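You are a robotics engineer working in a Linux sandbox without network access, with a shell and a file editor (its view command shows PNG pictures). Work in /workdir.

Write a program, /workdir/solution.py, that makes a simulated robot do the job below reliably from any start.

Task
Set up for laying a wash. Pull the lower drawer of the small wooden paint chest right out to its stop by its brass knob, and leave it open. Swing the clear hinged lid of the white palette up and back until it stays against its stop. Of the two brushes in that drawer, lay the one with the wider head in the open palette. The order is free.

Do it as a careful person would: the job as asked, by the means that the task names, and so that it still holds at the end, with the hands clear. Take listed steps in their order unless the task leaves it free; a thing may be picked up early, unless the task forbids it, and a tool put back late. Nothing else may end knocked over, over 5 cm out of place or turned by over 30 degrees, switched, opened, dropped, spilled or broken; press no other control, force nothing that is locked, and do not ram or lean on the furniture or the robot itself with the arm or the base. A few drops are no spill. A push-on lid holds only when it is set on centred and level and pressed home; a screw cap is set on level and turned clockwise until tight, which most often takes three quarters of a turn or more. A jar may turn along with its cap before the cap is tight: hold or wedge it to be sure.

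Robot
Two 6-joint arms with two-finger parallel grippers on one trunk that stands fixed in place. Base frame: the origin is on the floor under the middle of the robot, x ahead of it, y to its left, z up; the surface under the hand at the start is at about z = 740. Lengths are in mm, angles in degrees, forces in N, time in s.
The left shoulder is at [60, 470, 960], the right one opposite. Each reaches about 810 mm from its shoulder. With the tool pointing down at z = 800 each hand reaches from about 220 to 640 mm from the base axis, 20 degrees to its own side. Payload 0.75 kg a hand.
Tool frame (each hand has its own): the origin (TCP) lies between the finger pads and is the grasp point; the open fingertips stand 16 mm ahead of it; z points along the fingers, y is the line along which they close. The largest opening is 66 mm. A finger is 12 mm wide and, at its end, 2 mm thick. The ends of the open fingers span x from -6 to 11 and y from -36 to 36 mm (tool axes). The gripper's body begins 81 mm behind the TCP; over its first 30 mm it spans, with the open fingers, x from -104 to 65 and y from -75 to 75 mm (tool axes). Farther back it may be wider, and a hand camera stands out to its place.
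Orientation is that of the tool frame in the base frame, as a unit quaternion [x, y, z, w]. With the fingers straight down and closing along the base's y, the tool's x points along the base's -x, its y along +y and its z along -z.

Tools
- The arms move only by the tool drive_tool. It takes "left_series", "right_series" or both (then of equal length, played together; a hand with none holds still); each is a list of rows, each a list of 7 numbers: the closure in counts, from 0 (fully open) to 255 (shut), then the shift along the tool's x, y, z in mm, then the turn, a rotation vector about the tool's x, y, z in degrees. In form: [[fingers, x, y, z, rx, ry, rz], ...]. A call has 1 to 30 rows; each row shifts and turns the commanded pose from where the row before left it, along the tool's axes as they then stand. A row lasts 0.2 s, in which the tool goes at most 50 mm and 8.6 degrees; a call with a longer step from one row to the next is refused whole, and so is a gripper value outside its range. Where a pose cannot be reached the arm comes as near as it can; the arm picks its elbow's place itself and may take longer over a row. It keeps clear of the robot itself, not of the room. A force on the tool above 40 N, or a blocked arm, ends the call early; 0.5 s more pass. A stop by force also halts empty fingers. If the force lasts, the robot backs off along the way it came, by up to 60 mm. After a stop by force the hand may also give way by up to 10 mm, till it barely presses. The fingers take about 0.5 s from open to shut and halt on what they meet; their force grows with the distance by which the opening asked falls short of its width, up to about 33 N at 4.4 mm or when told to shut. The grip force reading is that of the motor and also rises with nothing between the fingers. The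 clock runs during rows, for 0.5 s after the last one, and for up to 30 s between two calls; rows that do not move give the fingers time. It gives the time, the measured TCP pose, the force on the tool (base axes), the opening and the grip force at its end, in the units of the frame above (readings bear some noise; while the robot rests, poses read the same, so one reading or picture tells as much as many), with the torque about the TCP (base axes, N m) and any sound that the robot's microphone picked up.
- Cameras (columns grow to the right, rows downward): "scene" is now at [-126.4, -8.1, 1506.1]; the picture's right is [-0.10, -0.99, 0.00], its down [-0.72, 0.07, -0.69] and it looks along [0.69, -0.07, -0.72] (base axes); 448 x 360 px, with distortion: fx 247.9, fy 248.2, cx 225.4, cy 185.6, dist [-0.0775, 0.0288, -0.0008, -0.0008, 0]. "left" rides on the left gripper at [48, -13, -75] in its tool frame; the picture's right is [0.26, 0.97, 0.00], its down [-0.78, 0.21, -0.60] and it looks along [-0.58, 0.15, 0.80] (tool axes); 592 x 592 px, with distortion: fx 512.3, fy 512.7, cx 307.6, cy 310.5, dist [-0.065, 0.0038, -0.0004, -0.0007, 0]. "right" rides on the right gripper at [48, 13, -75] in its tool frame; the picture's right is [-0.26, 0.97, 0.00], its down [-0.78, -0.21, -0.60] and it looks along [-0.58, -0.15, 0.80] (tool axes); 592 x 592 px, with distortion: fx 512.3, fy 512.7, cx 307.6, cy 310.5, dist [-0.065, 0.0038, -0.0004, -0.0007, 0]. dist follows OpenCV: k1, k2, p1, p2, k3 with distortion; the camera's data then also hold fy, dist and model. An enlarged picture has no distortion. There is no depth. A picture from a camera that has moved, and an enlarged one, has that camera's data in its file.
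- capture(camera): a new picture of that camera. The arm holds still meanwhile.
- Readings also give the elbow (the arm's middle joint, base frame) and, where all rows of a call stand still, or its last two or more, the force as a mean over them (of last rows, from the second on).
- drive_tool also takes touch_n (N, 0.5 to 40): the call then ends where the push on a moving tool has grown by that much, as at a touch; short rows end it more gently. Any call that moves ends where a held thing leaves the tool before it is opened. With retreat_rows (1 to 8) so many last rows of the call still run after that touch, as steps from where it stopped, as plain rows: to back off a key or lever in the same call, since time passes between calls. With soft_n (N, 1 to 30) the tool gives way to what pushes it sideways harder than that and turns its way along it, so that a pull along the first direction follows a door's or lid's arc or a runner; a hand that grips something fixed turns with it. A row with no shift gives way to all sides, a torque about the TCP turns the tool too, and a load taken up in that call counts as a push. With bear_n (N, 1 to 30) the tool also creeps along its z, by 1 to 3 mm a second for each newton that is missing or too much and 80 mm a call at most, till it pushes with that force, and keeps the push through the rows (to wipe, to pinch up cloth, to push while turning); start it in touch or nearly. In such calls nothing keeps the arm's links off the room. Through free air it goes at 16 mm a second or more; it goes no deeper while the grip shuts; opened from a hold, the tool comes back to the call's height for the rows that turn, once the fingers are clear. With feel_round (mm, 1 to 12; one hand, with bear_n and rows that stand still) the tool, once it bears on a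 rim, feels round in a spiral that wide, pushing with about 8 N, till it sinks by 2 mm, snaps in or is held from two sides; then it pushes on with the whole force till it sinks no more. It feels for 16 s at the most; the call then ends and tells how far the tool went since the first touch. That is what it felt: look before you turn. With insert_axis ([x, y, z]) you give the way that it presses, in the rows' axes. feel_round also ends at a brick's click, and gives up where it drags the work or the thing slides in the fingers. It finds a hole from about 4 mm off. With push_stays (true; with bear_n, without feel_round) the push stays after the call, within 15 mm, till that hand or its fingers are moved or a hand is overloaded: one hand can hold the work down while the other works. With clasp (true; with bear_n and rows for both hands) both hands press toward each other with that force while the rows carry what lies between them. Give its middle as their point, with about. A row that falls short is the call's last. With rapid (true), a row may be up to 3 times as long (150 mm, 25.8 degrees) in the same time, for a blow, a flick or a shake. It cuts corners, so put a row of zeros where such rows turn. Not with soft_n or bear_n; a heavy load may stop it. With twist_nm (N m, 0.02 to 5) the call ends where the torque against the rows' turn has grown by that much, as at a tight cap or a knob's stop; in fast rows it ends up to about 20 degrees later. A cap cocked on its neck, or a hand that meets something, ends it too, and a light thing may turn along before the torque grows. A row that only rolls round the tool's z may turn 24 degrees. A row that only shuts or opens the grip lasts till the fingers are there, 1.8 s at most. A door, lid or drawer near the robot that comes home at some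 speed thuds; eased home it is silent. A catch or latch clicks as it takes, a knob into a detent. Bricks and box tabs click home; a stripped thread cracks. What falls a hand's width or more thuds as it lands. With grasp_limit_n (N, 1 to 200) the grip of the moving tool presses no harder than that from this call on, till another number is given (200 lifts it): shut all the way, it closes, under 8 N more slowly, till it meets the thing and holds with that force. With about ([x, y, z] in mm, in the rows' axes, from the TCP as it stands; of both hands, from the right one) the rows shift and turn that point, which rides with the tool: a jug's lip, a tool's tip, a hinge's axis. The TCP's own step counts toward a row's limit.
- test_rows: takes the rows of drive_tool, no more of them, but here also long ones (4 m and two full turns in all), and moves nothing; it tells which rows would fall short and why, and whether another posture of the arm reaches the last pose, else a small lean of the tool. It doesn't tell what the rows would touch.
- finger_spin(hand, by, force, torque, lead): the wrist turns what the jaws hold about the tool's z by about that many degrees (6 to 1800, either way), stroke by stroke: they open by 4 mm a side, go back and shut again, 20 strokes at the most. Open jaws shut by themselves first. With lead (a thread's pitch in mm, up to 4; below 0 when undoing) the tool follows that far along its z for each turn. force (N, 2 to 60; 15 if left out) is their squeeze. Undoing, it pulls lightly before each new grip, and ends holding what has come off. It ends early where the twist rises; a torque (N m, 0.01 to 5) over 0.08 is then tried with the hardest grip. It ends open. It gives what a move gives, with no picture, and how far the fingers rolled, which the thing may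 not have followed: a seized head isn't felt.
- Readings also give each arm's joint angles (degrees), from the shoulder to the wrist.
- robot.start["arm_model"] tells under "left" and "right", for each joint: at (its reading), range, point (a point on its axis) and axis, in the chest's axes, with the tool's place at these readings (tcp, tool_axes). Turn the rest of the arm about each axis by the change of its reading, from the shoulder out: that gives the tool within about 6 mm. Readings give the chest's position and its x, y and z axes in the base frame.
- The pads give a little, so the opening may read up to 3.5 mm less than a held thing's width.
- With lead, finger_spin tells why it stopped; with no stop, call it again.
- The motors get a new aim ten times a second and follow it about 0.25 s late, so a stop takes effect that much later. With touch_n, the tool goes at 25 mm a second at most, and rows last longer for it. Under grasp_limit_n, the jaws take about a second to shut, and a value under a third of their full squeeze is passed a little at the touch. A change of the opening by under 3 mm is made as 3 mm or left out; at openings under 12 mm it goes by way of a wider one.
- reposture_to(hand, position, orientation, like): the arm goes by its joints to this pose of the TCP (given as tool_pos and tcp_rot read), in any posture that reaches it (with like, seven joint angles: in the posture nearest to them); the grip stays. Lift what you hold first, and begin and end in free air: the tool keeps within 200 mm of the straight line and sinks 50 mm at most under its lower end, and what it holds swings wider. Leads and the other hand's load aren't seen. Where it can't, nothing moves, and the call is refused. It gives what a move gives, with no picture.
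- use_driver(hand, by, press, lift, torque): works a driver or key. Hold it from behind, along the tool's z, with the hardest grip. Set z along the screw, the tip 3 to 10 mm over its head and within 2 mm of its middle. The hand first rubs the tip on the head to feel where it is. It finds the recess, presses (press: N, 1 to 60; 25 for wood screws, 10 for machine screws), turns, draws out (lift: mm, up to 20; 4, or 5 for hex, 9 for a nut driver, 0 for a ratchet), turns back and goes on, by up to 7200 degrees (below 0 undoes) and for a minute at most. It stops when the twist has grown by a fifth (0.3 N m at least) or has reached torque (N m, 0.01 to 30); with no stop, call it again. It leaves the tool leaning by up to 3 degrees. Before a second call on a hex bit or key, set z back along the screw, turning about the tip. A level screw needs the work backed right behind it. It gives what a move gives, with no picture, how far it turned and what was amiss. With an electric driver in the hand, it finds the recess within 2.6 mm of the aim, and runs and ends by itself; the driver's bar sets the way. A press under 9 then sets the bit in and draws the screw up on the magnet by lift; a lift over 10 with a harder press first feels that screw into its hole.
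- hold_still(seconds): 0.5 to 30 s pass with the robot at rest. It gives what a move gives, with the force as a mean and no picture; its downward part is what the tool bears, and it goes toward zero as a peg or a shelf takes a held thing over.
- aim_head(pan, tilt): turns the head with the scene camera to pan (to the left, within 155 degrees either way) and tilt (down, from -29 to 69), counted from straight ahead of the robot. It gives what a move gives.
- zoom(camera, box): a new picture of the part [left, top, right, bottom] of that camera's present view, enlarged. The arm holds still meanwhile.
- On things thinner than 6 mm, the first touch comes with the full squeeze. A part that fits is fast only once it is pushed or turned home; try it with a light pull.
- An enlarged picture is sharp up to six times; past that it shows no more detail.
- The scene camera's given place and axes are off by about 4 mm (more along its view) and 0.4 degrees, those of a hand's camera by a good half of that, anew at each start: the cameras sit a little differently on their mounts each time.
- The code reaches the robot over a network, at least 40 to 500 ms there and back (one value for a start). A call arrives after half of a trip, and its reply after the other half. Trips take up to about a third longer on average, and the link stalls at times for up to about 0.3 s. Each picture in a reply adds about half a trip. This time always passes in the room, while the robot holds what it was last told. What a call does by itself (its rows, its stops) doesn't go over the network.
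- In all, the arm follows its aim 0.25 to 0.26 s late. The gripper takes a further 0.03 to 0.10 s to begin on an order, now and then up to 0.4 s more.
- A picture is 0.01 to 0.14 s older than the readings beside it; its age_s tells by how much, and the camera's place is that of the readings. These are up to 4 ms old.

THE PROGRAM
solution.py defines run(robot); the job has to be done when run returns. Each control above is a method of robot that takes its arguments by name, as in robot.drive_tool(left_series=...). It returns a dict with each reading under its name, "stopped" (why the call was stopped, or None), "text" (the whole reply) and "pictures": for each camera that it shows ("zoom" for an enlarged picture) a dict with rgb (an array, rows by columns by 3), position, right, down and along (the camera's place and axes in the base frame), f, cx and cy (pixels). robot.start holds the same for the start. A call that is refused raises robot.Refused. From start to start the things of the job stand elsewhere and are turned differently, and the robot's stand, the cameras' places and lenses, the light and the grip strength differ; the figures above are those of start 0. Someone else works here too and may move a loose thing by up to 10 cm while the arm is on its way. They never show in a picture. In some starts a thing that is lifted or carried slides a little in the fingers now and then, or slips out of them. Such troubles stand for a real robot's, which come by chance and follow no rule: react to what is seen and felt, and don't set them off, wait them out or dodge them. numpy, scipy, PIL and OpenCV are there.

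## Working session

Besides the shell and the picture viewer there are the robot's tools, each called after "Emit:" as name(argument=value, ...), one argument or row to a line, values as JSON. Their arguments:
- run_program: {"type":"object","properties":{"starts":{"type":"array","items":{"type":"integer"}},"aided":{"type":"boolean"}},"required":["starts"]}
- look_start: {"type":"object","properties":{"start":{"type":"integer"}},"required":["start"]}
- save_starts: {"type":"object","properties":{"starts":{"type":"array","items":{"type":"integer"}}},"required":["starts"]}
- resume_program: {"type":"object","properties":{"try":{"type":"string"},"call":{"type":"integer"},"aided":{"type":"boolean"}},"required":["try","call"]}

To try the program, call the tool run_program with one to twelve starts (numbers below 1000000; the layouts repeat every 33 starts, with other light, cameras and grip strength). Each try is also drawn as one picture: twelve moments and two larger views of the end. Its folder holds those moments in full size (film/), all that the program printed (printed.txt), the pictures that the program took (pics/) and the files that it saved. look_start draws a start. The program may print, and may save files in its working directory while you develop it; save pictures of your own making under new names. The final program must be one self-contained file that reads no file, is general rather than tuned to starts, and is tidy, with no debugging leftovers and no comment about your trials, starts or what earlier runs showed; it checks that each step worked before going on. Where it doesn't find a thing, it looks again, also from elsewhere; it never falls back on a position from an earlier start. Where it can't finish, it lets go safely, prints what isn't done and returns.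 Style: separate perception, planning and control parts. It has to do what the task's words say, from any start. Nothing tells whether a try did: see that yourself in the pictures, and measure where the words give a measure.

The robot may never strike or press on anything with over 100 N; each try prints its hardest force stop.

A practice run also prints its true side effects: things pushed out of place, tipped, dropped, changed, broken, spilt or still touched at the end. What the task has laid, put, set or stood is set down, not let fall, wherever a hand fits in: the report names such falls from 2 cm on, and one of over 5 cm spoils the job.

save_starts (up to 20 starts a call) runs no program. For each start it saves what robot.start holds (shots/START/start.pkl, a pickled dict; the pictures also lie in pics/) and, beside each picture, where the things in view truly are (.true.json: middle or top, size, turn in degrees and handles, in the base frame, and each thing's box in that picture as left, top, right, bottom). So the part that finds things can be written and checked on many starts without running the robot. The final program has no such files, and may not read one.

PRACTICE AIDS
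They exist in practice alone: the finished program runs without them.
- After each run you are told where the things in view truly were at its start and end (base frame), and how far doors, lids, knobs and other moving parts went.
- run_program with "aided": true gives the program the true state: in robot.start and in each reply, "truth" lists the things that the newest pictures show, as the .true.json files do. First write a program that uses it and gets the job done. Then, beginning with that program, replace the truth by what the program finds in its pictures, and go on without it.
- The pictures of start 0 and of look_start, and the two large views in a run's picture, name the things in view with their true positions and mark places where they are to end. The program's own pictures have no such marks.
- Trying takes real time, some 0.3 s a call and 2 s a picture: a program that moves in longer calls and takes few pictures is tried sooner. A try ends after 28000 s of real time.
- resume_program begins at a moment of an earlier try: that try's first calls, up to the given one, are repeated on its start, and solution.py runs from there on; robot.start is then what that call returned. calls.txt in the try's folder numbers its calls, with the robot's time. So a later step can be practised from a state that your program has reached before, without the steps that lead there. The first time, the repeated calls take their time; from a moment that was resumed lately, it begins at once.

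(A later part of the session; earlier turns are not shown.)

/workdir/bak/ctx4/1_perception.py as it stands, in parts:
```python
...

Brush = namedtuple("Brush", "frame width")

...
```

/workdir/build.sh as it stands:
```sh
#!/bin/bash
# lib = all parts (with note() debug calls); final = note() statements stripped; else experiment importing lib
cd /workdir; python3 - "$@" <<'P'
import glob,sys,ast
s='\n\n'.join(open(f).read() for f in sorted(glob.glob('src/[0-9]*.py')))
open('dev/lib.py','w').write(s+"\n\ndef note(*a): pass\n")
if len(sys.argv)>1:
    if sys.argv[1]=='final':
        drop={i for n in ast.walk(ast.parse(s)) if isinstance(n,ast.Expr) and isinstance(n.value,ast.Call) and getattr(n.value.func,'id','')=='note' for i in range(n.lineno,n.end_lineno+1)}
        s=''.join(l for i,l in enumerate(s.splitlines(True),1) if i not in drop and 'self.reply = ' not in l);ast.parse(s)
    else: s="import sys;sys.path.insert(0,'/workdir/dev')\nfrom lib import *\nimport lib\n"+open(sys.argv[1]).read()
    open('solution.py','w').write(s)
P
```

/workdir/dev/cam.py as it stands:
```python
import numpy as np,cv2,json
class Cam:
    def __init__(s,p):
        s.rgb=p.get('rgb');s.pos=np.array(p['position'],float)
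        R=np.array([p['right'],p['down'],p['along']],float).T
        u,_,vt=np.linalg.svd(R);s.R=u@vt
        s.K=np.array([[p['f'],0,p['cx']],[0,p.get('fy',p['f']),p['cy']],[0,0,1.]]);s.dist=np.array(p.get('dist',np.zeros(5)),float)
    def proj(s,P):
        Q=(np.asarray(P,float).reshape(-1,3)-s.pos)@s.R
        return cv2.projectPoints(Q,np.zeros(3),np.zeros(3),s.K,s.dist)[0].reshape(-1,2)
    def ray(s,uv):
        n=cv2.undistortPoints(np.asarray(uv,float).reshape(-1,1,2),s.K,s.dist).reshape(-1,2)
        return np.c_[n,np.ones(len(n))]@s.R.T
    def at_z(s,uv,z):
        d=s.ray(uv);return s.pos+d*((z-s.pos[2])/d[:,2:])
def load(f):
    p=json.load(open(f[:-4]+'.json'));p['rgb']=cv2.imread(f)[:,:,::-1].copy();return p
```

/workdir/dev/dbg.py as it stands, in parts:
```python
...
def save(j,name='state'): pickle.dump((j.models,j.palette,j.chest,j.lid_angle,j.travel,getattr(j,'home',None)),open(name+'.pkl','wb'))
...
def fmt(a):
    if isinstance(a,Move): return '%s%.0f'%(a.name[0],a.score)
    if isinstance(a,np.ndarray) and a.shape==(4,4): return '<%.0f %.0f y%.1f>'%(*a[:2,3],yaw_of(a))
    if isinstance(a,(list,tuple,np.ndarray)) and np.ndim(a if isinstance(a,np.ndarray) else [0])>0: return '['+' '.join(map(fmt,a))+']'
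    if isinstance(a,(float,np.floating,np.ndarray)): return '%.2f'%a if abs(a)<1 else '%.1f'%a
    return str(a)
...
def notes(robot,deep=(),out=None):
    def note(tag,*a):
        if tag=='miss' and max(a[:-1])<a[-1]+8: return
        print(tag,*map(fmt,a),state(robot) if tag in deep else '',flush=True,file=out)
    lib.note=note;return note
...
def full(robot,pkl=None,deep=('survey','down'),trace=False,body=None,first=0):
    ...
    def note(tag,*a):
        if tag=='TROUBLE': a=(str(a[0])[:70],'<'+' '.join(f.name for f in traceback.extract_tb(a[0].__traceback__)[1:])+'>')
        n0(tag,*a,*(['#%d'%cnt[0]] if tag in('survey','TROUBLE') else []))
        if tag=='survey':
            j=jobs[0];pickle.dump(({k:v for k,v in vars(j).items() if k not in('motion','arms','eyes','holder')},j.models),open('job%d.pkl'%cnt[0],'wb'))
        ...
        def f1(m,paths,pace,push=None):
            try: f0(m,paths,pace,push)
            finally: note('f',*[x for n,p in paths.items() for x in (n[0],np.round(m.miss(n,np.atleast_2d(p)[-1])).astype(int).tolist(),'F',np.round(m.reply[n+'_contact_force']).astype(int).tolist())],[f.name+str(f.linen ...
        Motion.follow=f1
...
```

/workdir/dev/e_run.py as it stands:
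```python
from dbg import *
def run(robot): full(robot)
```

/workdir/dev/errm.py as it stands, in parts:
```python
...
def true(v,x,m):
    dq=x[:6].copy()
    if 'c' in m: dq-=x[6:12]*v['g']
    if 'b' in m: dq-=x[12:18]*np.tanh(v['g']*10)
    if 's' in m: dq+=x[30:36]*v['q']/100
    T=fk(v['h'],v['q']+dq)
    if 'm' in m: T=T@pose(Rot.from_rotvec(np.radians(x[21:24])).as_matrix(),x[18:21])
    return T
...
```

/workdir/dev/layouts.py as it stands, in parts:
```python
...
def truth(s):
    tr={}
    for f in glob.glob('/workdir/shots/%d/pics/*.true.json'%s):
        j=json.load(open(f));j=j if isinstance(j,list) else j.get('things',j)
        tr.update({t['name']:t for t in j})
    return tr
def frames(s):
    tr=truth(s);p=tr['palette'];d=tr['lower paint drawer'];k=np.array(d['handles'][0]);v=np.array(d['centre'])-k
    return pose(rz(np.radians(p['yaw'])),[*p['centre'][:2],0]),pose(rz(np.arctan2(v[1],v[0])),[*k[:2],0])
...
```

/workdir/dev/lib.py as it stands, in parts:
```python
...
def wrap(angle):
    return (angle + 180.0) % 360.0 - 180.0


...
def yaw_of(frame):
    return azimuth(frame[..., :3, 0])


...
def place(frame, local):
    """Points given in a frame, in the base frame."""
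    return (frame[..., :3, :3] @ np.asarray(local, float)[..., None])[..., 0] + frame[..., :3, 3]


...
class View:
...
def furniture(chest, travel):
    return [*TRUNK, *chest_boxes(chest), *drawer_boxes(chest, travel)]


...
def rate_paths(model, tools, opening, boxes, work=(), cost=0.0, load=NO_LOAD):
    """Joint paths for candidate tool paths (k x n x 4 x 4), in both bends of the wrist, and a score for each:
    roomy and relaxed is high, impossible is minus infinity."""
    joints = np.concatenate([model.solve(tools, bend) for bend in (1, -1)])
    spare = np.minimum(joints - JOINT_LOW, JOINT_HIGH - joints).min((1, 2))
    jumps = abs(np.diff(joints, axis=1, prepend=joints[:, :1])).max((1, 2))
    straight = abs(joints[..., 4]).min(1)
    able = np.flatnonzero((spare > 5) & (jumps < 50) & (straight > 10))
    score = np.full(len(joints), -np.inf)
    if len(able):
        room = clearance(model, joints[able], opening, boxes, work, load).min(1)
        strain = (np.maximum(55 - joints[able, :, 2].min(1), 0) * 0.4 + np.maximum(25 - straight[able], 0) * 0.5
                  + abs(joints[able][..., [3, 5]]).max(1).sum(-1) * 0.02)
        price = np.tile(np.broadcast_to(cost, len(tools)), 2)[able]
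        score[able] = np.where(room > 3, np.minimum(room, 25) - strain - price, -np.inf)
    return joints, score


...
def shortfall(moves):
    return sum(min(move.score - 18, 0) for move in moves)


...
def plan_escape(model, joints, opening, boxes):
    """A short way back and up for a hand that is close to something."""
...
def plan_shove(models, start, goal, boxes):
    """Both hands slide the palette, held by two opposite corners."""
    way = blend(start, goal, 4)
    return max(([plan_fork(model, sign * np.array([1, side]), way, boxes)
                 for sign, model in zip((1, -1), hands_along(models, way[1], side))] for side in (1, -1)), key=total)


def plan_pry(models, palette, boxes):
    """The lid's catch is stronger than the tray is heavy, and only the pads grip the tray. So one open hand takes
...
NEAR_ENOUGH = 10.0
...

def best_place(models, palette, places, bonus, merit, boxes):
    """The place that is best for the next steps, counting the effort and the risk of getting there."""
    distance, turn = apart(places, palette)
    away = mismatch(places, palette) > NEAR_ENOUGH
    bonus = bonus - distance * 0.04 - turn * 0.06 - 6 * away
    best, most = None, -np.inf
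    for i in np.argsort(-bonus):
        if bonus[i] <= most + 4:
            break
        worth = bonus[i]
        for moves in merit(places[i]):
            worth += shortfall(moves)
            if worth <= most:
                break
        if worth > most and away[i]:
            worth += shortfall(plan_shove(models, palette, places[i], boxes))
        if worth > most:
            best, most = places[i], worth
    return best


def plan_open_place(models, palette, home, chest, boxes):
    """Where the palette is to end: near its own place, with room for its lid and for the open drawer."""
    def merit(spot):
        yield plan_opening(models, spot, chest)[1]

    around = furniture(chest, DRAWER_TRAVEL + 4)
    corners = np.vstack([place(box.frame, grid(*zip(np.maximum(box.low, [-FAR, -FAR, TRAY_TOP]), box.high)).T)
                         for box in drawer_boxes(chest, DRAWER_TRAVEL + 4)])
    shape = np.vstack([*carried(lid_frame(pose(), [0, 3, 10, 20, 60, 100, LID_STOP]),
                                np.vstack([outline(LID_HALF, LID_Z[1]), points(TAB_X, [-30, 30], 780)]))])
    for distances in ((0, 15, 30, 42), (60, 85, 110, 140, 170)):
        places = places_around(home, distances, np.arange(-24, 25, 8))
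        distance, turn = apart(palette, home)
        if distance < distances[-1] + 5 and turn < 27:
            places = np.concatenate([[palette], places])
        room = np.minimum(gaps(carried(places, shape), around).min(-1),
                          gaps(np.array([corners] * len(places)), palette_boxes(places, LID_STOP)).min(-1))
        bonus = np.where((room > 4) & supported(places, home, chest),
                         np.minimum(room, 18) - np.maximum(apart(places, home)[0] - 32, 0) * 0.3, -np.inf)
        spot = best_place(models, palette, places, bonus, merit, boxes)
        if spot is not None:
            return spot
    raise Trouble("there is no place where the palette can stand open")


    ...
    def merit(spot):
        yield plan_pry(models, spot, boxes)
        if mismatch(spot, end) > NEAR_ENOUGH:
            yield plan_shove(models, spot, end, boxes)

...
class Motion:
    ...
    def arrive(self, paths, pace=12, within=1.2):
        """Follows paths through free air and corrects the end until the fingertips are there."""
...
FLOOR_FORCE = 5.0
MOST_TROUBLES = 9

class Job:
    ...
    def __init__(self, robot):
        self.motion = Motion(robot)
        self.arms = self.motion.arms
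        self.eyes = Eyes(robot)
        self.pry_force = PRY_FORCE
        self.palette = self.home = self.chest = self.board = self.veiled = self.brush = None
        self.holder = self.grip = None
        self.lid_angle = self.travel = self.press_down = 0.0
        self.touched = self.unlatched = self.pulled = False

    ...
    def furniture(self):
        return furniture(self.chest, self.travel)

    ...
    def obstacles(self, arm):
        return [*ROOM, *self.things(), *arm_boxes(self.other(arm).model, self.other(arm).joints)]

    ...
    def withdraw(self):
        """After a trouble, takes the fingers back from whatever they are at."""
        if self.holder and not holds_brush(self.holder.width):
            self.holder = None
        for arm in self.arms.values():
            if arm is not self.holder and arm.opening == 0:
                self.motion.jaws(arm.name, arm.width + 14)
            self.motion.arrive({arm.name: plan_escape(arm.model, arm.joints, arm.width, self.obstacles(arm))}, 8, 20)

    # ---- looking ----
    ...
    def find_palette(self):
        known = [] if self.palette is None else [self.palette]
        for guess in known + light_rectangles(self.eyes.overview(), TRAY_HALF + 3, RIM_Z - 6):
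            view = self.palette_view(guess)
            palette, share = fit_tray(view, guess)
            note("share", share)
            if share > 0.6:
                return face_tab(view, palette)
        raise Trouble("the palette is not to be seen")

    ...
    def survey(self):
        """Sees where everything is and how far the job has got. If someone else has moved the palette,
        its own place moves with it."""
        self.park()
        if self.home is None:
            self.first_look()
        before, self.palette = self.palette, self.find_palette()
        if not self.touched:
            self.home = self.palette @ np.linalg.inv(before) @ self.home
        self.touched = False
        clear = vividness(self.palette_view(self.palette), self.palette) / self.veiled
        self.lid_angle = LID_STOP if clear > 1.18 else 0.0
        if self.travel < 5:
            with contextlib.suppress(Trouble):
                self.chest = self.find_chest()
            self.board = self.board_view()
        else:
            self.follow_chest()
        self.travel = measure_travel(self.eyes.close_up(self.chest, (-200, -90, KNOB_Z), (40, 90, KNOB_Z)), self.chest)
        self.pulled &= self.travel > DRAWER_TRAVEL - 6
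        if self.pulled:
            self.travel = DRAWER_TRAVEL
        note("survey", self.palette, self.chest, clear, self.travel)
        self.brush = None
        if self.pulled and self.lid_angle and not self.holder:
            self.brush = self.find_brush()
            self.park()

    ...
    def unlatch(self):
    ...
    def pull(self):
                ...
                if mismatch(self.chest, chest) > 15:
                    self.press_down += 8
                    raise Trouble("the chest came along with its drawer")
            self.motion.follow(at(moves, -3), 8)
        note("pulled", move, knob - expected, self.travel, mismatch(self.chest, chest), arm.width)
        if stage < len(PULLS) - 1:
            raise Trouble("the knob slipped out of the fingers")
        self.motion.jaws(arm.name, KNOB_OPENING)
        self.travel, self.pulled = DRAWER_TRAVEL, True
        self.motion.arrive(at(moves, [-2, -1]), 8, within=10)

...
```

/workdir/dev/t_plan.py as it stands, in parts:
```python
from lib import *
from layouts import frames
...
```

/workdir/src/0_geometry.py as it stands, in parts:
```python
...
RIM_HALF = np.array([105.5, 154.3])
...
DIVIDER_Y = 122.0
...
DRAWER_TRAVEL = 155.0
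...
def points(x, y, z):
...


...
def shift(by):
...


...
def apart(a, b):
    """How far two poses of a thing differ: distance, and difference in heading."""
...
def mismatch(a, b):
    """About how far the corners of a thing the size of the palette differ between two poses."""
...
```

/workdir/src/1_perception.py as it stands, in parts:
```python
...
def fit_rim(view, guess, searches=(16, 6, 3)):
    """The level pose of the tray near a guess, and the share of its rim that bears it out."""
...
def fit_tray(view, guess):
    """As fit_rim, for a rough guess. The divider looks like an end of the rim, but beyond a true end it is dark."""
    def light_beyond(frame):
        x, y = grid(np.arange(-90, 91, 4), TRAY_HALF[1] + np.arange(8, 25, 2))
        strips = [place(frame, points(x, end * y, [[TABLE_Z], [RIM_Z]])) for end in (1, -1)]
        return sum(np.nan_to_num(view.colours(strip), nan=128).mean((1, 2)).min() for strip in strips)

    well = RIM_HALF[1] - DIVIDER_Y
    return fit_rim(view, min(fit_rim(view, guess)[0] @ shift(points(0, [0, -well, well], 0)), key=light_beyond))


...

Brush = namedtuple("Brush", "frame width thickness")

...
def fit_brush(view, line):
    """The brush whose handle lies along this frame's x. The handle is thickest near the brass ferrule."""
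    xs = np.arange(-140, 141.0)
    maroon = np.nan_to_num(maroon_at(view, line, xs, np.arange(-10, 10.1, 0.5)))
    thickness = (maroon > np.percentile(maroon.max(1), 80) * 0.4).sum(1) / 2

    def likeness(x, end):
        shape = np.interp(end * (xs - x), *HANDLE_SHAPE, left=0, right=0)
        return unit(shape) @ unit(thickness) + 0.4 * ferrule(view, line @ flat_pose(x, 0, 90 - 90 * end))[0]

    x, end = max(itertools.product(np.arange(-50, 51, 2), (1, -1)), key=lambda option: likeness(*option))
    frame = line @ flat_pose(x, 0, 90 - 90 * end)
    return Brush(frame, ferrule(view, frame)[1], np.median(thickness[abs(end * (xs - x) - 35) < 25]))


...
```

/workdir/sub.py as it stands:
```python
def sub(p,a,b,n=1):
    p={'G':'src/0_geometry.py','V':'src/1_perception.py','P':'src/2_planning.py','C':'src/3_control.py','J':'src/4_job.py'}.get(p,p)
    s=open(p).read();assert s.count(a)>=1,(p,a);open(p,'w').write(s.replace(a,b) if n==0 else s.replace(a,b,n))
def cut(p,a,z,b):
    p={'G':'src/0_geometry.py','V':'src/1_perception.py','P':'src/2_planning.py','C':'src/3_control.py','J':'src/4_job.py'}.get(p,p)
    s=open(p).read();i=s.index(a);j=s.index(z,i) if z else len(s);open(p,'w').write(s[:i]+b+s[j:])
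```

```bash
cd /workdir; python3 - <<'E'
from sub import *
sub('V','''    well = RIM_HALF[1] - DIVIDER_Y
    return fit_rim(view, min(fit_rim(view, guess)[0] @ shift(points(0, [0, -well, well], 0)), key=light_beyond))''','''    return fit_rim(view, min(fit_rim(view, guess)[0] @ shift(points(0, np.arange(-32, 33, 8), 0)), key=light_beyond))''')
sub('V','TRAY_HALF[1] + np.arange(8, 25, 2)','TRAY_HALF[1] + np.arange(4, 21, 2)')
sub('V','"frame width thickness"','"frame width"')
sub('V',', np.median(thickness[abs(end * (xs - x) - 35) < 25]))',')')
sub('J','if share > 0.6:','if share > 0.5:')
sub('J','''        self.pulled &= self.travel > DRAWER_TRAVEL - 6
        if self.pulled:
            self.travel = DRAWER_TRAVEL
''','''        if self.pulled:
            self.stop_seen = self.stop_seen or self.travel
            self.pulled = self.travel > max(DRAWER_TRAVEL - 8, self.stop_seen - 4)
            note("stop", self.travel, self.stop_seen)
''')
sub('J','''        self.travel, self.pulled = DRAWER_TRAVEL, True
''','''        self.travel, self.pulled, self.stop_seen = DRAWER_TRAVEL, True, None
''')
sub('J','self.holder = self.grip = None','self.holder = self.grip = self.stop_seen = None')
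sub('dev/dbg.py',"'F',np.round","'q',np.round(m.arms[n].joints).astype(int).tolist(),'F',np.round")
E
cat > dev/e_t.py <<'E'
from dbg import *
def body(j,n):
    j.survey()
    try: j.unlatch()
    except Trouble as e: n('TROUBLE',e);j.withdraw()
def run(robot): full(robot,'046_start11/job94.pkl',trace=True,body=body)
E
./build.sh dev/e_t.py; cd dev;OMP_NUM_THREADS=1 python3 t_b2.py | grep -v start
```

```text
multiprocessing.pool.RemoteTraceback: 
"""
Traceback (most recent call last):
  File "/workdir/dev/t_b2.py", line 14, in one
    o.append('%s %s %s '%(d[-11:],f[-12:-9],nm)+' '.join('(%s t%.1f w%.0f b%.2f)'%(fmt(b.frame),b.thickness,b.width,ferrule(v,b.frame)[0]) for b in find_brushes(v,spot+6*Z,200)))
                                                ~~~~~~~~^^^^^^^^^^^^^^^^^^^^^^^^^^^^^^^^^^^^^^^^^^^^^^^^^^^^^^^^^^^^^^^^^^^^^^^^^^^^^^^^^^^^^^^^^^^^^^^^^^^^^^^^^^^^^^^^^^^^^^^^^
  File "/workdir/dev/t_b2.py", line 14, in <genexpr>
    o.append('%s %s %s '%(d[-11:],f[-12:-9],nm)+' '.join('(%s t%.1f w%.0f b%.2f)'%(fmt(b.frame),b.thickness,b.width,ferrule(v,b.frame)[0]) for b in find_brushes(v,spot+6*Z,200)))
                                                                                                ^^^^^^^^^^^
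AttributeError: 'Brush' object has no attribute 'thickness'
"""

The above exception was the direct cause of the following exception:

Traceback (most recent call last):
  File "/workdir/dev/t_b2.py", line 20, in <module>
    for o in Pool(2).map(one,glob.glob('/workdir/runs/04[46]*')): print('\n'.join(x for x in o if '(' in x))
             ~~~~~~~~~~~^^^^^^^^^^^^^^^^^^^^^^^^^^^^^^^^^^^^^^^^
AttributeError: 'Brush' object has no attribute 'thickness'
```

Emit:
resume_program(
  try="runs/046_start11",
  call=94,
  aided=true,
)

```text
start 11: the program ran to its end; ended at 337 s after 40 calls; force stops 0; side effects: lower drawer was not taken as far as it goes; picture: runs/047_start11/film.png
truly, at the start (base frame, mm): lower paint drawer middle [834.0, -241.0, 769.0], slid to 0.0 (shut 0.0, open 155.0); palette lid middle [508.0, 198.0, 784.0], turned to -0.0 degrees (shut 0.0, open 109.0); palette middle [508.0, 201.0, 756.0], turned -87.0 degrees
truly, at the end (base frame, mm): lower paint drawer middle [834.0, -241.0, 769.0], slid to 0.0 (shut 0.0, open 155.0); palette lid middle [506.0, 198.0, 784.0], turned to -0.0 degrees (shut 0.0, open 109.0); palette middle [505.0, 201.0, 756.0], turned -77.0 degrees; sponge middle [830.0, 370.0, 756.0]; pencil middle [740.0, 640.0, 744.0], turned -172.0 degrees; eraser middle [890.0, 610.0, 746.0], turned -110.0 degrees; tube cap middle [941.0, 629.0, 756.0], turned -90.0 degrees; paint rag middle [1007.0, 183.0, 742.0], its own corners [[1102.0, 304.0, 741.0], [886.0, 272.0, 741.0], [916.0, 61.0, 741.0], [1125.0, 86.0, 741.0]], 99% lying open
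truly, parts that move: lower paint drawer slides from 0 (shut) to 155 (open) mm: 0 at the start, 0 to 0 on the way, 0 at the end; palette lid turns from 0 (shut) to 109 (open) degrees: -0 at the start, -0 to -0 on the way, -0 at the end; upper paint drawer slides from 0 (shut) to 155 (open) mm: 0 at the start, 0 to 0 on the way, 0 at the end
```

```bash
cd /workdir; sed 's/T\[.*//' runs/047_start11/notes.txt | cut -c1-190
```

```text
share 0.95 
travel 0.22 0.05 
survey <512 212 y-86.5> <728 -240 y4.3> 1.0 2.0 #7 
shove <512 212 y-74.5> [r19 l16] 
f l [1 -1 3] q [11 50 53 8 59 56] F [-1 0 -1] [begin1298 go1291] 
f r [-4 1 -1] q [65 50 55 -9 56 20] F [4 7 0] [begin1298 go1291] 
f r [-1 -3 -1] q [64 56 58 -10 48 21] F [-8 -18 -1] l [-3 0 -5] q [11 56 57 9 51 54] F [-17 3 0] [clasp1445 approach1433] 
f r [1 3 1] q [64 57 56 -9 49 21] F [-2 -7 -1] l [2 1 0] q [11 56 56 8 50 55] F [1 0 -1] [clasp1445 approach1433] 
f r [0 0 -3] q [64 57 57 -9 49 21] F [0 2 -2] l [-2 -1 -2] q [11 56 57 9 50 54] F [20 -4 -3] [clasp1445 approach1433] 
f r [1 -1 -2] q [64 56 57 -10 48 21] F [8 16 -2] l [2 0 3] q [11 56 56 9 51 54] F [-1 0 -1] [clasp1445 approach1433] 
f r [0 1 5] q [64 63 43 -9 55 19] F [-5 -9 4] l [-1 2 -4] q [14 54 61 8 48 57] F [25 -4 -8] [clasp1447 squeeze1443] 
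f r [0 1 5] q [64 63 42 -8 56 19] F [-16 -26 4] l [-4 1 -3] q [14 53 61 8 48 58] F [4 4 -7] [clasp1447 squeeze1443] 
f r [-4 3 1] q [59 59 51 -2 51 -1] F [14 28 -7] l [-3 -5 -3] q [13 47 75 5 39 70] F [23 -3 -6] [clasp1447 squeeze1443] 
f r [-2 0 1] q [59 59 51 -1 51 -1] F [12 23 -8] l [-2 1 -2] q [13 47 75 5 39 69] F [13 -3 -6] [clasp1447 squeeze1443] 
f r [-2 -1 -1] q [59 53 64 -1 45 -1] F [-1 -4 -4] l [0 0 0] q [10 47 73 6 40 66] F [6 0 -2] [shove1454 clasp1448] 
f r [2 3 5] q [59 47 61 -2 53 -1] F [6 12 -2] l [-1 0 -2] q [10 41 71 5 50 67] F [7 -2 -2] [shove1454 clasp1449] 
```

```bash
cd /workdir; cd dev; sed -i 's/ t%.1f w/ w/;s/b.thickness,//' t_b2.py; OMP_NUM_THREADS=1 python3 t_b2.py | tail -3; cat > t_e.py <<'E'
from dbg import *
import glob,re
for d in sorted(glob.glob('/workdir/runs/04[46]*')):
    L=[l for l in open(d+'/notes.txt') if l.split()[0] in('survey','pry','TROUBLE')]
    for a,b,c in zip(L,L[1:],L[2:]):
        if b.startswith('pry'):
            n=int(re.search(r'#(\d+)',a)[1])+1;J,ms=pickle.load(open(d+'/job%d.pkl'%n,'rb'))
            mv=plan_pry(ms,J['palette'],furniture(J['chest'],0))
            print(d[-11:],fmt(mv),[(int(m.joints[2:-2,1].max()),int(m.joints[2:-2,2].min())) for m in mv],c[:45] if c[0]=='T' else '')
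E
python3 t_e.py
```

```text
[<394 50 y-93.2> 0.69]
[<394 50 y-93.2> 0.69]
[<394 51 y-93.1> 0.73]
044_start11 [r18 l18] [(52, 83), (53, 62)] 
044_start12 [r23 l23] [(42, 113), (33, 103)] 
/044_start3 [r21 l22] [(57, 77), (15, 139)] 
/044_start4 [r20 l23] [(39, 140), (29, 110)] 
/044_start4 [r23 l23] [(39, 140), (34, 99)] 
/044_start5 [r22 l23] [(48, 92), (36, 96)] 
/044_start7 [l21 r20] [(50, 95), (43, 85)] TROUBLE stopped in row 7 (right hand): the fo
/044_start7 [l21 r20] [(50, 94), (43, 85)] TROUBLE stopped in row 8 (right hand): the fo
/044_start7 [l21 r20] [(50, 94), (43, 85)] 
046_start11 [r21 l21] [(56, 72), (53, 59)] 
046_start13 [l21 r24] [(47, 97), (38, 93)] 
/046_start3 [r21 l22] [(58, 75), (15, 139)] 
/046_start4 [r23 l23] [(39, 139), (29, 111)] 
/046_start7 [l21 r20] [(50, 94), (43, 85)] 
```

```bash
cd /workdir; python3 - <<'E'
from sub import *
sub('P','''        strain = (np.maximum(55 - joints[able, :, 2].min(1), 0) * 0.4 + np.maximum(25 - straight[able], 0) * 0.5
''','''        strain = (np.interp(joints[able, :, 2].min(1), (0, 48, 58), (48, 3, 0)) + np.maximum(25 - straight[able], 0) / 2
''')
cut('P','def best_place','def plan_open_place','''def best_place(models, palette, places, bonus, merit, boxes):
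    """The place that is best for the next steps, counting the effort and the risk of getting there."""
    distance, turn = apart(places, palette)
    away = mismatch(places, palette) > NEAR_ENOUGH
    bonus = bonus - distance * 0.04 - turn * 0.06 - 6 * away
    hope = bonus + np.where(away, shortfall(plan_shove(models, palette, palette, boxes)), 0)
    best, most = None, -np.inf
    for i in np.argsort(-hope):
        if hope[i] <= most + 4:
            break
        worth = bonus[i] + (shortfall(plan_shove(models, palette, places[i], boxes)) if away[i] else 0)
        for moves in merit(places[i]) if worth > most else ():
            worth += shortfall(moves)
            if worth <= most:
                break
        if worth > most:
            best, most = places[i], worth
    return best


''')
sub('J','''            self.motion.arrive({arm.name: plan_escape(arm.model, arm.joints, arm.width, self.obstacles(arm))}, 8, 20)
''','''            for _ in range(3):
                with contextlib.suppress(Trouble):
                    escape = plan_escape(arm.model, arm.joints, arm.width, self.obstacles(arm))
                    self.motion.arrive({arm.name: escape}, 8, within=20)
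                    break
''')
sub('J','MOST_TROUBLES = 9','MOST_TROUBLES = 12')
E
./build.sh dev/e_run.py; cd dev;  OMP_NUM_THREADS=1 python3 t_plan.py 3 4 7 11 17 24 26 31
```

```text
 3  392  180 -113 end(   0    0   0) pry(   0    0 -12) end(   0    0 -12) | pry r21 l22 lid1 r27 r18 l37 shove r11 l21 34s
 4  339   19 -178 end(   0    0   0) pry(   0    0  36) end(  13   -8  16) | pry r22 l22 lid1 r27 r27 l40 shove r-0 l22 shove r21 l22 105s
 7  405  181   90 end(   0    0   0) pry( -18  -30  12) end( -18  -30  12) | pry l21 r18 lid1 r26 l24 shove l20 r7 50s
11  508  201  -87 end(   0    0   0) pry(   0    0   0) end(   0    0   0) | pry r16 l15 lid1 r22 r13 l19 8s
17  380   44  -93 end(   0    0   0) pry(   0    0 -24) end(  15    0 -24) | pry r21 l21 lid1 r28 r28 l37 shove r17 l-1 shove r23 l21 68s
24  407  151 -106 end(   0    0   0) pry(   0    0  36) end(   0    0  24) | pry r23 l23 lid1 r26 r32 l36 shove r-13 l16 shove r20 l23 50s
26  391  -35  -90 end( -21   36 -16) pry( -21   36 -16) end( -21   36 -16) | pry r21 l14 lid1 r26 r29 l39 shove r18 l5 6s
31  555  159  -62 end(   0    0   0) pry(   0    0   0) end(   0    0   0) | pry r21 l20 lid1 r22 l13 1s
```

Emit:
run_program(
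  starts=[17,18,19,20,21,23,24,25,26,27],
  aided=true,
)

```text
start 17: the program ran to its end; ended at 875 s after 338 calls; force stops 1, the hardest at 45 N; side effects: none; picture: runs/048_start17/film.png
truly, at the start (base frame, mm): lower paint drawer middle [784.0, -341.0, 769.0], slid to 0.0 (shut 0.0, open 155.0); palette lid middle [380.0, 41.0, 784.0], turned to -0.0 degrees (shut 0.0, open 109.0); palette middle [380.0, 44.0, 756.0], turned -93.0 degrees
truly, at the end (base frame, mm): lower paint drawer middle [626.0, -354.0, 769.0], slid to 154.6 (shut 0.0, open 155.0); palette lid middle [427.0, 198.0, 853.0], turned to 109.0 degrees (shut 0.0, open 109.0); wide wash brush middle [350.0, 55.0, 750.0], turned -35.0 degrees; palette middle [361.0, 30.0, 756.0], turned -111.0 degrees
truly, parts that move: lower paint drawer slides from 0 (shut) to 155 (open) mm: 0 at the start, 0 to 155 on the way, 154.6 at the end; palette lid turns from 0 (shut) to 109 (open) degrees: -0 at the start, -0 to 109 on the way, 109 at the end; upper paint drawer slides from 0 (shut) to 155 (open) mm: 0 at the start, 0 to 0 on the way, 0 at the end
Trouble: stopped in row 16 (left hand): the force on the tool passed its limit at 45 N (the readings are from after the stop); the commanded pose is now the measured one
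Done.

start 18: the program ran to its end; ended at 1231 s after 464 calls; force stops 0; side effects: none; picture: runs/048_start18/film.png
truly, at the start (base frame, mm): lower paint drawer middle [734.0, -291.0, 769.0], slid to 0.0 (shut 0.0, open 155.0); palette lid middle [468.0, 75.0, 784.0], turned to -0.0 degrees (shut 0.0, open 109.0); palette middle [471.0, 76.0, 756.0], turned -173.0 degrees
truly, at the end (base frame, mm): lower paint drawer middle [579.0, -305.0, 769.0], slid to 153.6 (shut 0.0, open 155.0); palette lid middle [649.0, 101.0, 853.0], turned to 109.0 degrees (shut 0.0, open 109.0); wide wash brush middle [504.0, 63.0, 753.0], turned -46.0 degrees; palette middle [471.0, 73.0, 756.0], turned -171.0 degrees
truly, parts that move: lower paint drawer slides from 0 (shut) to 155 (open) mm: 0 at the start, 0 to 155 on the way, 153.6 at the end; palette lid turns from 0 (shut) to 109 (open) degrees: -0 at the start, -0 to 109 on the way, 109 at the end; upper paint drawer slides from 0 (shut) to 155 (open) mm: 0 at the start, 0 to 0 on the way, 0 at the end
Trouble: the brush is not where it was
Trouble: the brush is not where it was
Trouble: the brush is not where it was
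Trouble: the brush is not where it was
Trouble: the brush is not where it was
Trouble: the brush is not where it was
Trouble: the brush is not where it was
Trouble: the brush is not where it was
Trouble: the brush is not where it was
Trouble: the brush is not where it was
Trouble: the brush is not where it was
Trouble: the brush is not where it was
Not done: the wide brush is not in the palette

start 19: the program ran to its end; ended at 648 s after 258 calls; force stops 0; side effects: none; picture: runs/048_start19/film.png
truly, at the start (base frame, mm): lower paint drawer middle [785.0, -290.0, 769.0], slid to 0.0 (shut 0.0, open 155.0); palette lid middle [461.0, 19.0, 784.0], turned to -0.0 degrees (shut 0.0, open 109.0); palette middle [458.0, 18.0, 756.0], turned 28.0 degrees
truly, at the end (base frame, mm): lower paint drawer middle [627.0, -305.0, 769.0], slid to 154.0 (shut 0.0, open 155.0); palette lid middle [296.0, -44.0, 853.0], turned to 109.0 degrees (shut 0.0, open 109.0); wide wash brush middle [440.0, 20.0, 750.0], turned -77.0 degrees; palette middle [454.0, 45.0, 756.0], turned 29.0 degrees
truly, parts that move: lower paint drawer slides from 0 (shut) to 155 (open) mm: 0 at the start, 0 to 155 on the way, 154 at the end; palette lid turns from 0 (shut) to 109 (open) degrees: -0 at the start, -0 to 109 on the way, 109 at the end; upper paint drawer slides from 0 (shut) to 155 (open) mm: 0 at the start, 0 to 0 on the way, 0 at the end; easel frame turns from 0 (shut) to 7 (open) degrees: 0 at the start, 0 to 0 on the way, 0 at the end
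Done.

start 20: the program ran to its end; ended at 1034 s after 361 calls; force stops 1, the hardest at 40 N; side effects: none; picture: runs/048_start20/film.png
truly, at the start (base frame, mm): lower paint drawer middle [834.0, -241.0, 769.0], slid to 0.0 (shut 0.0, open 155.0); palette lid middle [451.0, 180.0, 784.0], turned to -0.0 degrees (shut 0.0, open 109.0); palette middle [448.0, 180.0, 756.0], turned -2.0 degrees
truly, at the end (base frame, mm): lower paint drawer middle [680.0, -255.0, 769.0], slid to 154.1 (shut 0.0, open 155.0); palette lid middle [282.0, 110.0, 853.0], turned to 109.0 degrees (shut 0.0, open 109.0); wide wash brush middle [464.0, 163.0, 750.0], turned 138.0 degrees; palette middle [450.0, 176.0, 756.0], turned 21.0 degrees
truly, parts that move: lower paint drawer slides from 0 (shut) to 155 (open) mm: 0 at the start, 0 to 154.1 on the way, 154.1 at the end; palette lid turns from 0 (shut) to 109 (open) degrees: -0 at the start, -0 to 109 on the way, 109 at the end; upper paint drawer slides from 0 (shut) to 155 (open) mm: 0 at the start, 0 to 0 on the way, 0 at the end
Trouble: stopped in row 9 (right hand): the force on the tool passed its limit at 40 N (the readings are from after the stop); the commanded pose is now the measured one
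Done.

start 21: the program ran to its end; ended at 1317 s after 509 calls; force stops 3, the hardest at 54 N; side effects: none; picture: runs/048_start21/film.png
truly, at the start (base frame, mm): lower paint drawer middle [734.0, -241.0, 769.0], slid to 0.0 (shut 0.0, open 155.0); palette lid middle [374.0, -26.0, 784.0], turned to -0.0 degrees (shut 0.0, open 109.0); palette middle [371.0, -26.0, 756.0], turned 12.0 degrees
truly, at the end (base frame, mm): lower paint drawer middle [578.0, -254.0, 769.0], slid to 154.7 (shut 0.0, open 155.0); palette lid middle [187.0, 4.0, 853.0], turned to 109.0 degrees (shut 0.0, open 109.0); wide wash brush middle [372.0, -14.0, 751.0], turned 106.0 degrees; palette middle [368.0, 3.0, 756.0], turned 0.0 degrees
truly, parts that move: lower paint drawer slides from 0 (shut) to 155 (open) mm: 0 at the start, 0 to 155 on the way, 154.7 at the end; palette lid turns from 0 (shut) to 109 (open) degrees: -0 at the start, -0 to 109 on the way, 109 at the end; upper paint drawer slides from 0 (shut) to 155 (open) mm: 0 at the start, 0 to 0 on the way, 0 at the end; dryer switch slides from 0 (shut) to 12 (open) mm: 0 at the start, 0 to 0 on the way, 0 at the end
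Trouble: stopped in row 13 (right hand): the force on the tool passed its limit at 40 N (the readings are from after the stop); the commanded pose is now the measured one
Trouble: stopped in row 12 (right hand): the force on the tool passed its limit at 54 N (the readings are from after the stop); the commanded pose is now the measured one
Trouble: stopped in row 13 (right hand): the force on the tool passed its limit at 52 N (the readings are from after the stop); the commanded pose is now the measured one
Done.

start 23: the program ran to its end; ended at 760 s after 302 calls; force stops 0; side effects: none; picture: runs/048_start23/film.png
truly, at the start (base frame, mm): lower paint drawer middle [735.0, -240.0, 769.0], slid to 0.0 (shut 0.0, open 155.0); palette lid middle [417.0, -8.0, 784.0], turned to -0.0 degrees (shut 0.0, open 109.0); palette middle [414.0, -7.0, 756.0], turned -11.0 degrees; test board middle [755.0, -237.0, 890.0], turned -175.0 degrees; upper paint drawer middle [735.0, -240.0, 835.0], slid to 0.0 (shut 0.0, open 155.0)
truly, at the end (base frame, mm): lower paint drawer middle [577.0, -254.0, 769.0], slid to 154.8 (shut 0.0, open 155.0); palette lid middle [189.0, 17.0, 853.0], turned to 109.0 degrees (shut 0.0, open 109.0); wide wash brush middle [364.0, -1.0, 751.0], turned -106.0 degrees; palette middle [369.0, 10.0, 756.0], turned -2.0 degrees
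truly, parts that move: lower paint drawer slides from 0 (shut) to 155 (open) mm: 0 at the start, 0 to 155 on the way, 154.8 at the end; palette lid turns from 0 (shut) to 109 (open) degrees: -0 at the start, -0 to 109 on the way, 109 at the end; upper paint drawer slides from 0 (shut) to 155 (open) mm: 0 at the start, 0 to 0 on the way, 0 at the end; easel frame turns from 0 (shut) to 7 (open) degrees: 0 at the start, 0 to 0 on the way, 0 at the end
Trouble: the palette does not lie as it did
Done.

start 24: the program ran to its end; ended at 917 s after 328 calls; force stops 0; side effects: none; picture: runs/048_start24/film.png
truly, at the start (base frame, mm): lower paint drawer middle [784.0, -241.0, 769.0], slid to 0.0 (shut 0.0, open 155.0); palette lid middle [406.0, 148.0, 784.0], turned to -0.0 degrees (shut 0.0, open 109.0); palette middle [407.0, 151.0, 756.0], turned -106.0 degrees
truly, at the end (base frame, mm): lower paint drawer middle [626.0, -255.0, 769.0], slid to 152.3 (shut 0.0, open 155.0); palette lid middle [383.0, 346.0, 853.0], turned to 109.0 degrees (shut 0.0, open 109.0); wide wash brush middle [394.0, 161.0, 750.0], turned 155.0 degrees; palette middle [405.0, 167.0, 756.0], turned -83.0 degrees
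truly, parts that move: lower paint drawer slides from 0 (shut) to 155 (open) mm: 0 at the start, 0 to 155 on the way, 152.3 at the end; palette lid turns from 0 (shut) to 109 (open) degrees: -0 at the start, -0 to 109 on the way, 109 at the end; upper paint drawer slides from 0 (shut) to 155 (open) mm: 0 at the start, 0 to 0 on the way, 0 at the end
Done.

start 25: the program ran to its end; ended at 735 s after 284 calls; force stops 0; side effects: none; picture: runs/048_start25/film.png
truly, at the start (base frame, mm): lower paint drawer middle [784.0, -191.0, 769.0], slid to 0.0 (shut 0.0, open 155.0); palette lid middle [432.0, 18.0, 784.0], turned to -0.0 degrees (shut 0.0, open 109.0); palette middle [429.0, 17.0, 756.0], turned 27.0 degrees
truly, at the end (base frame, mm): lower paint drawer middle [631.0, -204.0, 769.0], slid to 154.1 (shut 0.0, open 155.0); palette lid middle [204.0, 7.0, 853.0], turned to 109.0 degrees (shut 0.0, open 109.0); wide wash brush middle [384.0, 0.0, 751.0], turned -118.0 degrees; palette middle [385.0, 15.0, 756.0], turned 2.0 degrees
truly, parts that move: lower paint drawer slides from 0 (shut) to 155 (open) mm: 0 at the start, 0 to 154.7 on the way, 154.1 at the end; palette lid turns from 0 (shut) to 109 (open) degrees: -0 at the start, -0 to 109 on the way, 109 at the end; upper paint drawer slides from 0 (shut) to 155 (open) mm: 0 at the start, 0 to 0 on the way, 0 at the end
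Trouble: the knob slipped out of the fingers
Done.

start 26: the program ran to its end; ended at 889 s after 336 calls; force stops 0; side effects: palette was pushed out of place; picture: runs/048_start26/film.png
truly, at the start (base frame, mm): lower paint drawer middle [784.0, -241.0, 769.0], slid to 0.0 (shut 0.0, open 155.0); palette lid middle [391.0, -38.0, 784.0], turned to -0.0 degrees (shut 0.0, open 109.0); palette middle [391.0, -35.0, 756.0], turned -90.0 degrees
truly, at the end (base frame, mm): lower paint drawer middle [626.0, -255.0, 769.0], slid to 154.5 (shut 0.0, open 155.0); palette lid middle [355.0, 181.0, 853.0], turned to 109.0 degrees (shut 0.0, open 109.0); wide wash brush middle [405.0, 13.0, 752.0], turned -129.0 degrees; palette middle [421.0, 14.0, 756.0], turned -68.0 degrees
truly, parts that move: lower paint drawer slides from 0 (shut) to 155 (open) mm: 0 at the start, 0 to 155 on the way, 154.5 at the end; palette lid turns from 0 (shut) to 109 (open) degrees: -0 at the start, -0 to 109 on the way, 109 at the end; upper paint drawer slides from 0 (shut) to 155 (open) mm: 0 at the start, 0 to 0 on the way, 0 at the end; bucket handle turns from -36 (shut) to 100 (open) degrees: -36 at the start, -36 to -36 on the way, -36 at the end
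Trouble: a hand is held up on its way
Done.

start 27: the program ran to its end; ended at 729 s after 269 calls; force stops 0; side effects: none; picture: runs/048_start27/film.png
truly, at the start (base frame, mm): lower paint drawer middle [734.0, -241.0, 769.0], slid to 0.0 (shut 0.0, open 155.0); palette lid middle [401.0, 205.0, 784.0], turned to -0.0 degrees (shut 0.0, open 109.0); palette middle [403.0, 207.0, 756.0], turned -142.0 degrees
truly, at the end (base frame, mm): lower paint drawer middle [578.0, -256.0, 769.0], slid to 154.3 (shut 0.0, open 155.0); palette lid middle [543.0, 316.0, 853.0], turned to 109.0 degrees (shut 0.0, open 109.0); wide wash brush middle [396.0, 221.0, 751.0], turned 142.0 degrees; palette middle [400.0, 205.0, 756.0], turned -142.0 degrees
truly, parts that move: lower paint drawer slides from 0 (shut) to 155 (open) mm: 0 at the start, 0 to 155 on the way, 154.3 at the end; palette lid turns from 0 (shut) to 109 (open) degrees: -0 at the start, -0 to 109 on the way, 109 at the end; upper paint drawer slides from 0 (shut) to 155 (open) mm: 0 at the start, 0 to 0 on the way, 0 at the end; easel frame turns from 0 (shut) to 7 (open) degrees: 0 at the start, 0 to 0 on the way, 0 at the end
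Done.
```

```bash
cd /workdir; cat > nt.sh <<'E'
#!/bin/bash
for r in "$@"; do echo "== $r"; grep -v '^share\|^travel\|^cal\|^stop\|^meet\|^lay\|^hold' runs/$r/notes.txt | tail -n +3 | sed 's/^survey \(<[^>]*>\).*#/S\1#/;s/ 756 / /;s/ t0 / /;s/the force on the tool passed its limit/force/' | cut -c1-140 | head -${N:-60}; done
E
chmod +x nt.sh; N=16 ./nt.sh 048_start18 048_start21 048_start26 048_start23; N=7 ./nt.sh 048_start17 048_start20
```

```text
== 048_start18
S<472 79 y-172.8>#89 T[471 76 y-173.0 lid -0.0 dr 0.0]
pry [r23 l21] 
S<472 78 y-171.3>#121 T[471 76 y-172.0 lid 2.6 dr 0.0]
swing [l20] 
S<472 76 y-170.9>#151 T[471 73 y-171.0 lid 109.0 dr 0.0]
pulled r27 [-0.82 -0.52 -1.7] 158.8 2.0 20.6 
S<472 76 y-170.9>#185 T[471 73 y-171.0 lid 109.0 dr 155.0]
brush <560 -273 y-86.0> 762.0 31.4 
pick r8 [<2 2 y-0.0> <8 50 y2.0>] 
floor [-2.7 -1.3 0.78] 
down [0.33 1.8 1.7] T[471 73 y-171.0 lid 109.0 dr 153.6]
S<472 76 y-170.9>#226 T[471 73 y-171.0 lid 109.0 dr 153.6]
brush <448 115 y84.0> 750.0 26.0 
pick l24 [<-12 -2 y-2.0>] 
floor [-2.0 2.1 -1.6] 
down [-1.4 0.84 1.6] T[471 73 y-171.0 lid 109.0 dr 153.6]
== 048_start21
S<374 -28 y12.3>#86 T[371 -26 y12.0 lid -0.0 dr 0.0]
shove <374 -28 y24.3> [l23 r22] 
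TROUBLE stopped in row 13 (right hand): force <unlatch shove clasp approach arrive follow _send> #93 
S<350 -53 y12.6>#107 T[355 -89 y12.0 lid -0.0 dr 0.0]
pry [l20 r21] 
TROUBLE stopped in row 12 (right hand): force <unlatch clasp approach arrive follow _send> #117 
S<352 -50 y12.9>#134 T[357 -86 y13.0 lid -0.0 dr 0.0]
pry [l20 r21] 
TROUBLE stopped in row 13 (right hand): force <unlatch clasp approach arrive follow _send> #144 
S<359 -69 y12.9>#162 T[359 -84 y13.0 lid -0.0 dr 0.0]
shove <359 -69 y24.9> [l23 r21] 
S<354 -71 y24.9>#193 T[351 -69 y25.0 lid -0.0 dr 0.0]
pry [l21 r22] 
S<351 -70 y27.0>#228 T[347 -68 y27.0 lid -0.0 dr 0.0]
shove <402 4 y4.9> [l22 r22] 
S<397 3 y5.3>#261 T[394 4 y5.0 lid -0.0 dr 0.0]
== 048_start26
S<390 -33 y-89.8>#89 T[391 -35 y-90.0 lid -0.0 dr 0.0]
shove <369 4 y-105.8> [r18 l4] 
miss 4.8 23.0 1.2 
TROUBLE a hand is held up on its way <unlatch shove clasp approach arrive> #96 
S<421 14 y-89.1>#111 T[422 11 y-89.0 lid -0.0 dr 0.0]
shove <421 14 y-77.1> [r17 l15] 
S<419 15 y-78.5>#142 T[420 12 y-79.0 lid -0.0 dr 0.0]
shove <419 15 y-66.5> [r21 l19] 
S<419 14 y-67.9>#173 T[419 11 y-68.0 lid -0.0 dr 0.0]
pry [r22 l23] 
S<420 17 y-68.3>#206 T[421 14 y-68.0 lid 2.6 dr 0.0]
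swing [r23] 
S<420 17 y-68.2>#240 T[421 14 y-68.0 lid 109.0 dr 0.0]
pulled r26 [3.5 0.96 -0.27] 154.3 4.1 21.3 
S<420 17 y-68.2>#275 T[421 14 y-68.0 lid 109.0 dr 155.0]
brush <604 -225 y-84.0> 762.0 23.8 
== 048_start23
S<414 7 y-10.8>#87 T[414 -7 y-11.0 lid -0.0 dr 0.0]
shove <414 7 y-22.8> [r23 l23] 
confirm 0.19 19.8 
TROUBLE the palette does not lie as it did <unlatch shove clasp approach confirm_palette> #97 
S<364 -50 y-12.5>#112 T[364 -64 y-12.0 lid -0.0 dr 0.0]
pry [r20 l23] 
S<364 -51 y-13.3>#149 T[364 -65 y-13.0 lid 2.6 dr 0.0]
shove <406 24 y3.5> [r14 l23] 
S<406 26 y3.7>#187 T[405 11 y4.0 lid 2.6 dr 0.0]
swing [l19] 
S<406 25 y3.5>#219 T[406 10 y4.0 lid 109.0 dr 0.0]
pulled r27 [1.3 1.1 -2.5] 156.9 3.0 21.1 
S<369 24 y-2.3>#260 T[369 10 y-2.0 lid 109.0 dr 155.0]
brush <561 -203 y88.0> 750.0 39.0 
brush <556 -212 y-86.0> 762.0 26.4 
pick r10 [<-14 50 y2.0> <-24 -0 y-0.0>] 
== 048_start17
S<394 51 y-93.1>#89 T[380 44 y-93.0 lid -0.0 dr 0.0]
shove <394 51 y-105.1> [r18 l13] 
S<385 52 y-101.9>#119 T[372 46 y-102.0 lid -0.0 dr 0.0]
shove <385 52 y-113.9> [r19 l15] 
S<382 55 y-111.7>#149 T[368 49 y-112.0 lid -0.0 dr 0.0]
pry [r21 l21] 
TROUBLE stopped in row 16 (left hand): force  <unlatch clasp squeeze follow _send> #165 
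== 048_start20
S<443 182 y-2.6>#98 T[448 180 y-2.0 lid -0.0 dr 0.0]
shove <443 182 y33.4> [l21 r24] 
S<441 180 y32.7>#131 T[446 177 y33.0 lid -0.0 dr 0.0]
pry [l21 r24] 
TROUBLE stopped in row 9 (right hand): force  <unlatch clasp squeeze follow _send> #145 
S<443 180 y33.0>#160 T[448 178 y33.0 lid -0.0 dr 0.0]
pry [l21 r24] 
```

```bash
cd /workdir
grep -i -m3 "pal\|y-" runs/036_start26/printed.txt | cut -c1-200; cd dev; cat layouts.py | head -20; python3 - <<'E'
from lib import *
from layouts import frames
import json,glob
for s in (8,23):
    p,c=frames(s);seen={}
    for f in glob.glob('/workdir/shots/%d/pics/*.true.json'%s):
        d=json.load(open(f));d=d if isinstance(d,list) else d.get('things',d)
        for t in d: seen[t['name']]=t
    if s==8: print(seen['paint chest'])
    for n,t in seen.items():
        m=t.get('centre') or t.get('top')
        if m:
            q=place(np.linalg.inv(c),m)
            if abs(q[1])<480 and q[0]<700: print(s,n,np.round(q).astype(int),t.get('size'),round(wrap(t.get('yaw',0)-yaw_of(c))))
E
```

```text
import json,glob,cv2
from kin import *
def truth(s):
    tr={}
    for f in glob.glob('/workdir/shots/%d/pics/*.true.json'%s):
        j=json.load(open(f));j=j if isinstance(j,list) else j.get('things',j)
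        tr.update({t['name']:t for t in j})
    return tr
def frames(s):
    tr=truth(s);p=tr['palette'];d=tr['lower paint drawer'];k=np.array(d['handles'][0]);v=np.array(d['centre'])-k
    return pose(rz(np.radians(p['yaw'])),[*p['centre'][:2],0]),pose(rz(np.arctan2(v[1],v[0])),[*k[:2],0])
if __name__=='__main__':
    ims=[]
    for s in range(35):
        im=np.full((230,280,3),255,np.uint8)
        if s<33:
            P,C=frames(s)
            def box(F,x0,x1,y0,y1,col):
                p=np.array([[x0,y0,0,1],[x1,y0,0,1],[x1,y1,0,1],[x0,y1,0,1]])@F.T
                cv2.polylines(im,[np.c_[140-p[:,1]/4,245-p[:,0]/4].round().astype(np.int32)],True,col)grep: runs/036_start26/printed.txt: No such file or directory
Traceback (most recent call last):
  File "<stdin>", line 9, in <module>
KeyError: 'paint chest'
```

```bash
cd /workdir; N=26 ./nt.sh 048_start18 | tail -10; ls runs/048_start18/pics | grep png | awk -F_ '$1>245 && $1<345' | sed 's/.png//;s/_zoom/z/;s/_scene/s/' | tr '\n' ' '
```

```text
S<472 76 y-171.0>#255 T[471 73 y-171.0 lid 109.0 dr 153.6]
brush <485 85 y-42.0> 750.0 24.8 
pick l25 [] 
TROUBLE the brush is not where it was <move_brush pick> #265 
S<472 76 y-171.0>#274 T[471 73 y-171.0 lid 109.0 dr 153.6]
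brush <485 85 y-42.0> 750.0 25.4 
pick l25 [] 
TROUBLE the brush is not where it was <move_brush pick> #283 
S<472 76 y-171.0>#292 T[471 73 y-171.0 lid 109.0 dr 153.6]
brush <485 85 y-42.0> 750.0 24.4 
246z 253s 259s 260z 261z 262z 263z 264s 265z 269_left 278z 284s 289s 290z 291z 292z 293z 294s 295z 303_left 309s 310z 311z 312z 313z 314s 315z 322_left 327s 328z 329z 330z 331z 332s 333z 340_left 
```

```bash
cd /workdir; python3 - <<'E'
from PIL import Image
P='runs/048_start18/pics/'
fs=[P+'265_zoom.png',P+'295_zoom.png',P+'303_left.png']
W=Image.new('RGB',(448*3,448))
for i,f in enumerate(fs):
    im=Image.open(f).convert('RGB');im.thumbnail((448,448));W.paste(im,(448*(i%3),360*(i//3)))
W.save('/tmp/m.png')
E
cd dev; python3 - <<'E'
from lib import *
from layouts import frames,truth
import collections
A=collections.defaultdict(list)
for s in range(33):
    p,c=frames(s)
    for n,t in truth(s).items():
        m=t.get('centre') or t.get('top')
        if m: A[n].append([*place(np.linalg.inv(c),m),wrap(t.get('yaw',0)-yaw_of(c)),*(t.get('size') or [0,0,0])])
for n,v in A.items():
    v=np.array(v)
    if abs(v[0,1])<520 and 'palette' not in n: print(n,len(v),np.round(np.median(v,0)).astype(int),np.round(np.ptp(v[:,:2],axis=0)))
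E
```

```text
lower paint drawer 33 [107   0 769  -5   0   0   0] [1. 0.]
test board 1 [ 129    1  890 -180  245  385    4] [0. 0.]
upper paint drawer 1 [108   0 835  -5   0   0   0] [0. 0.]
```

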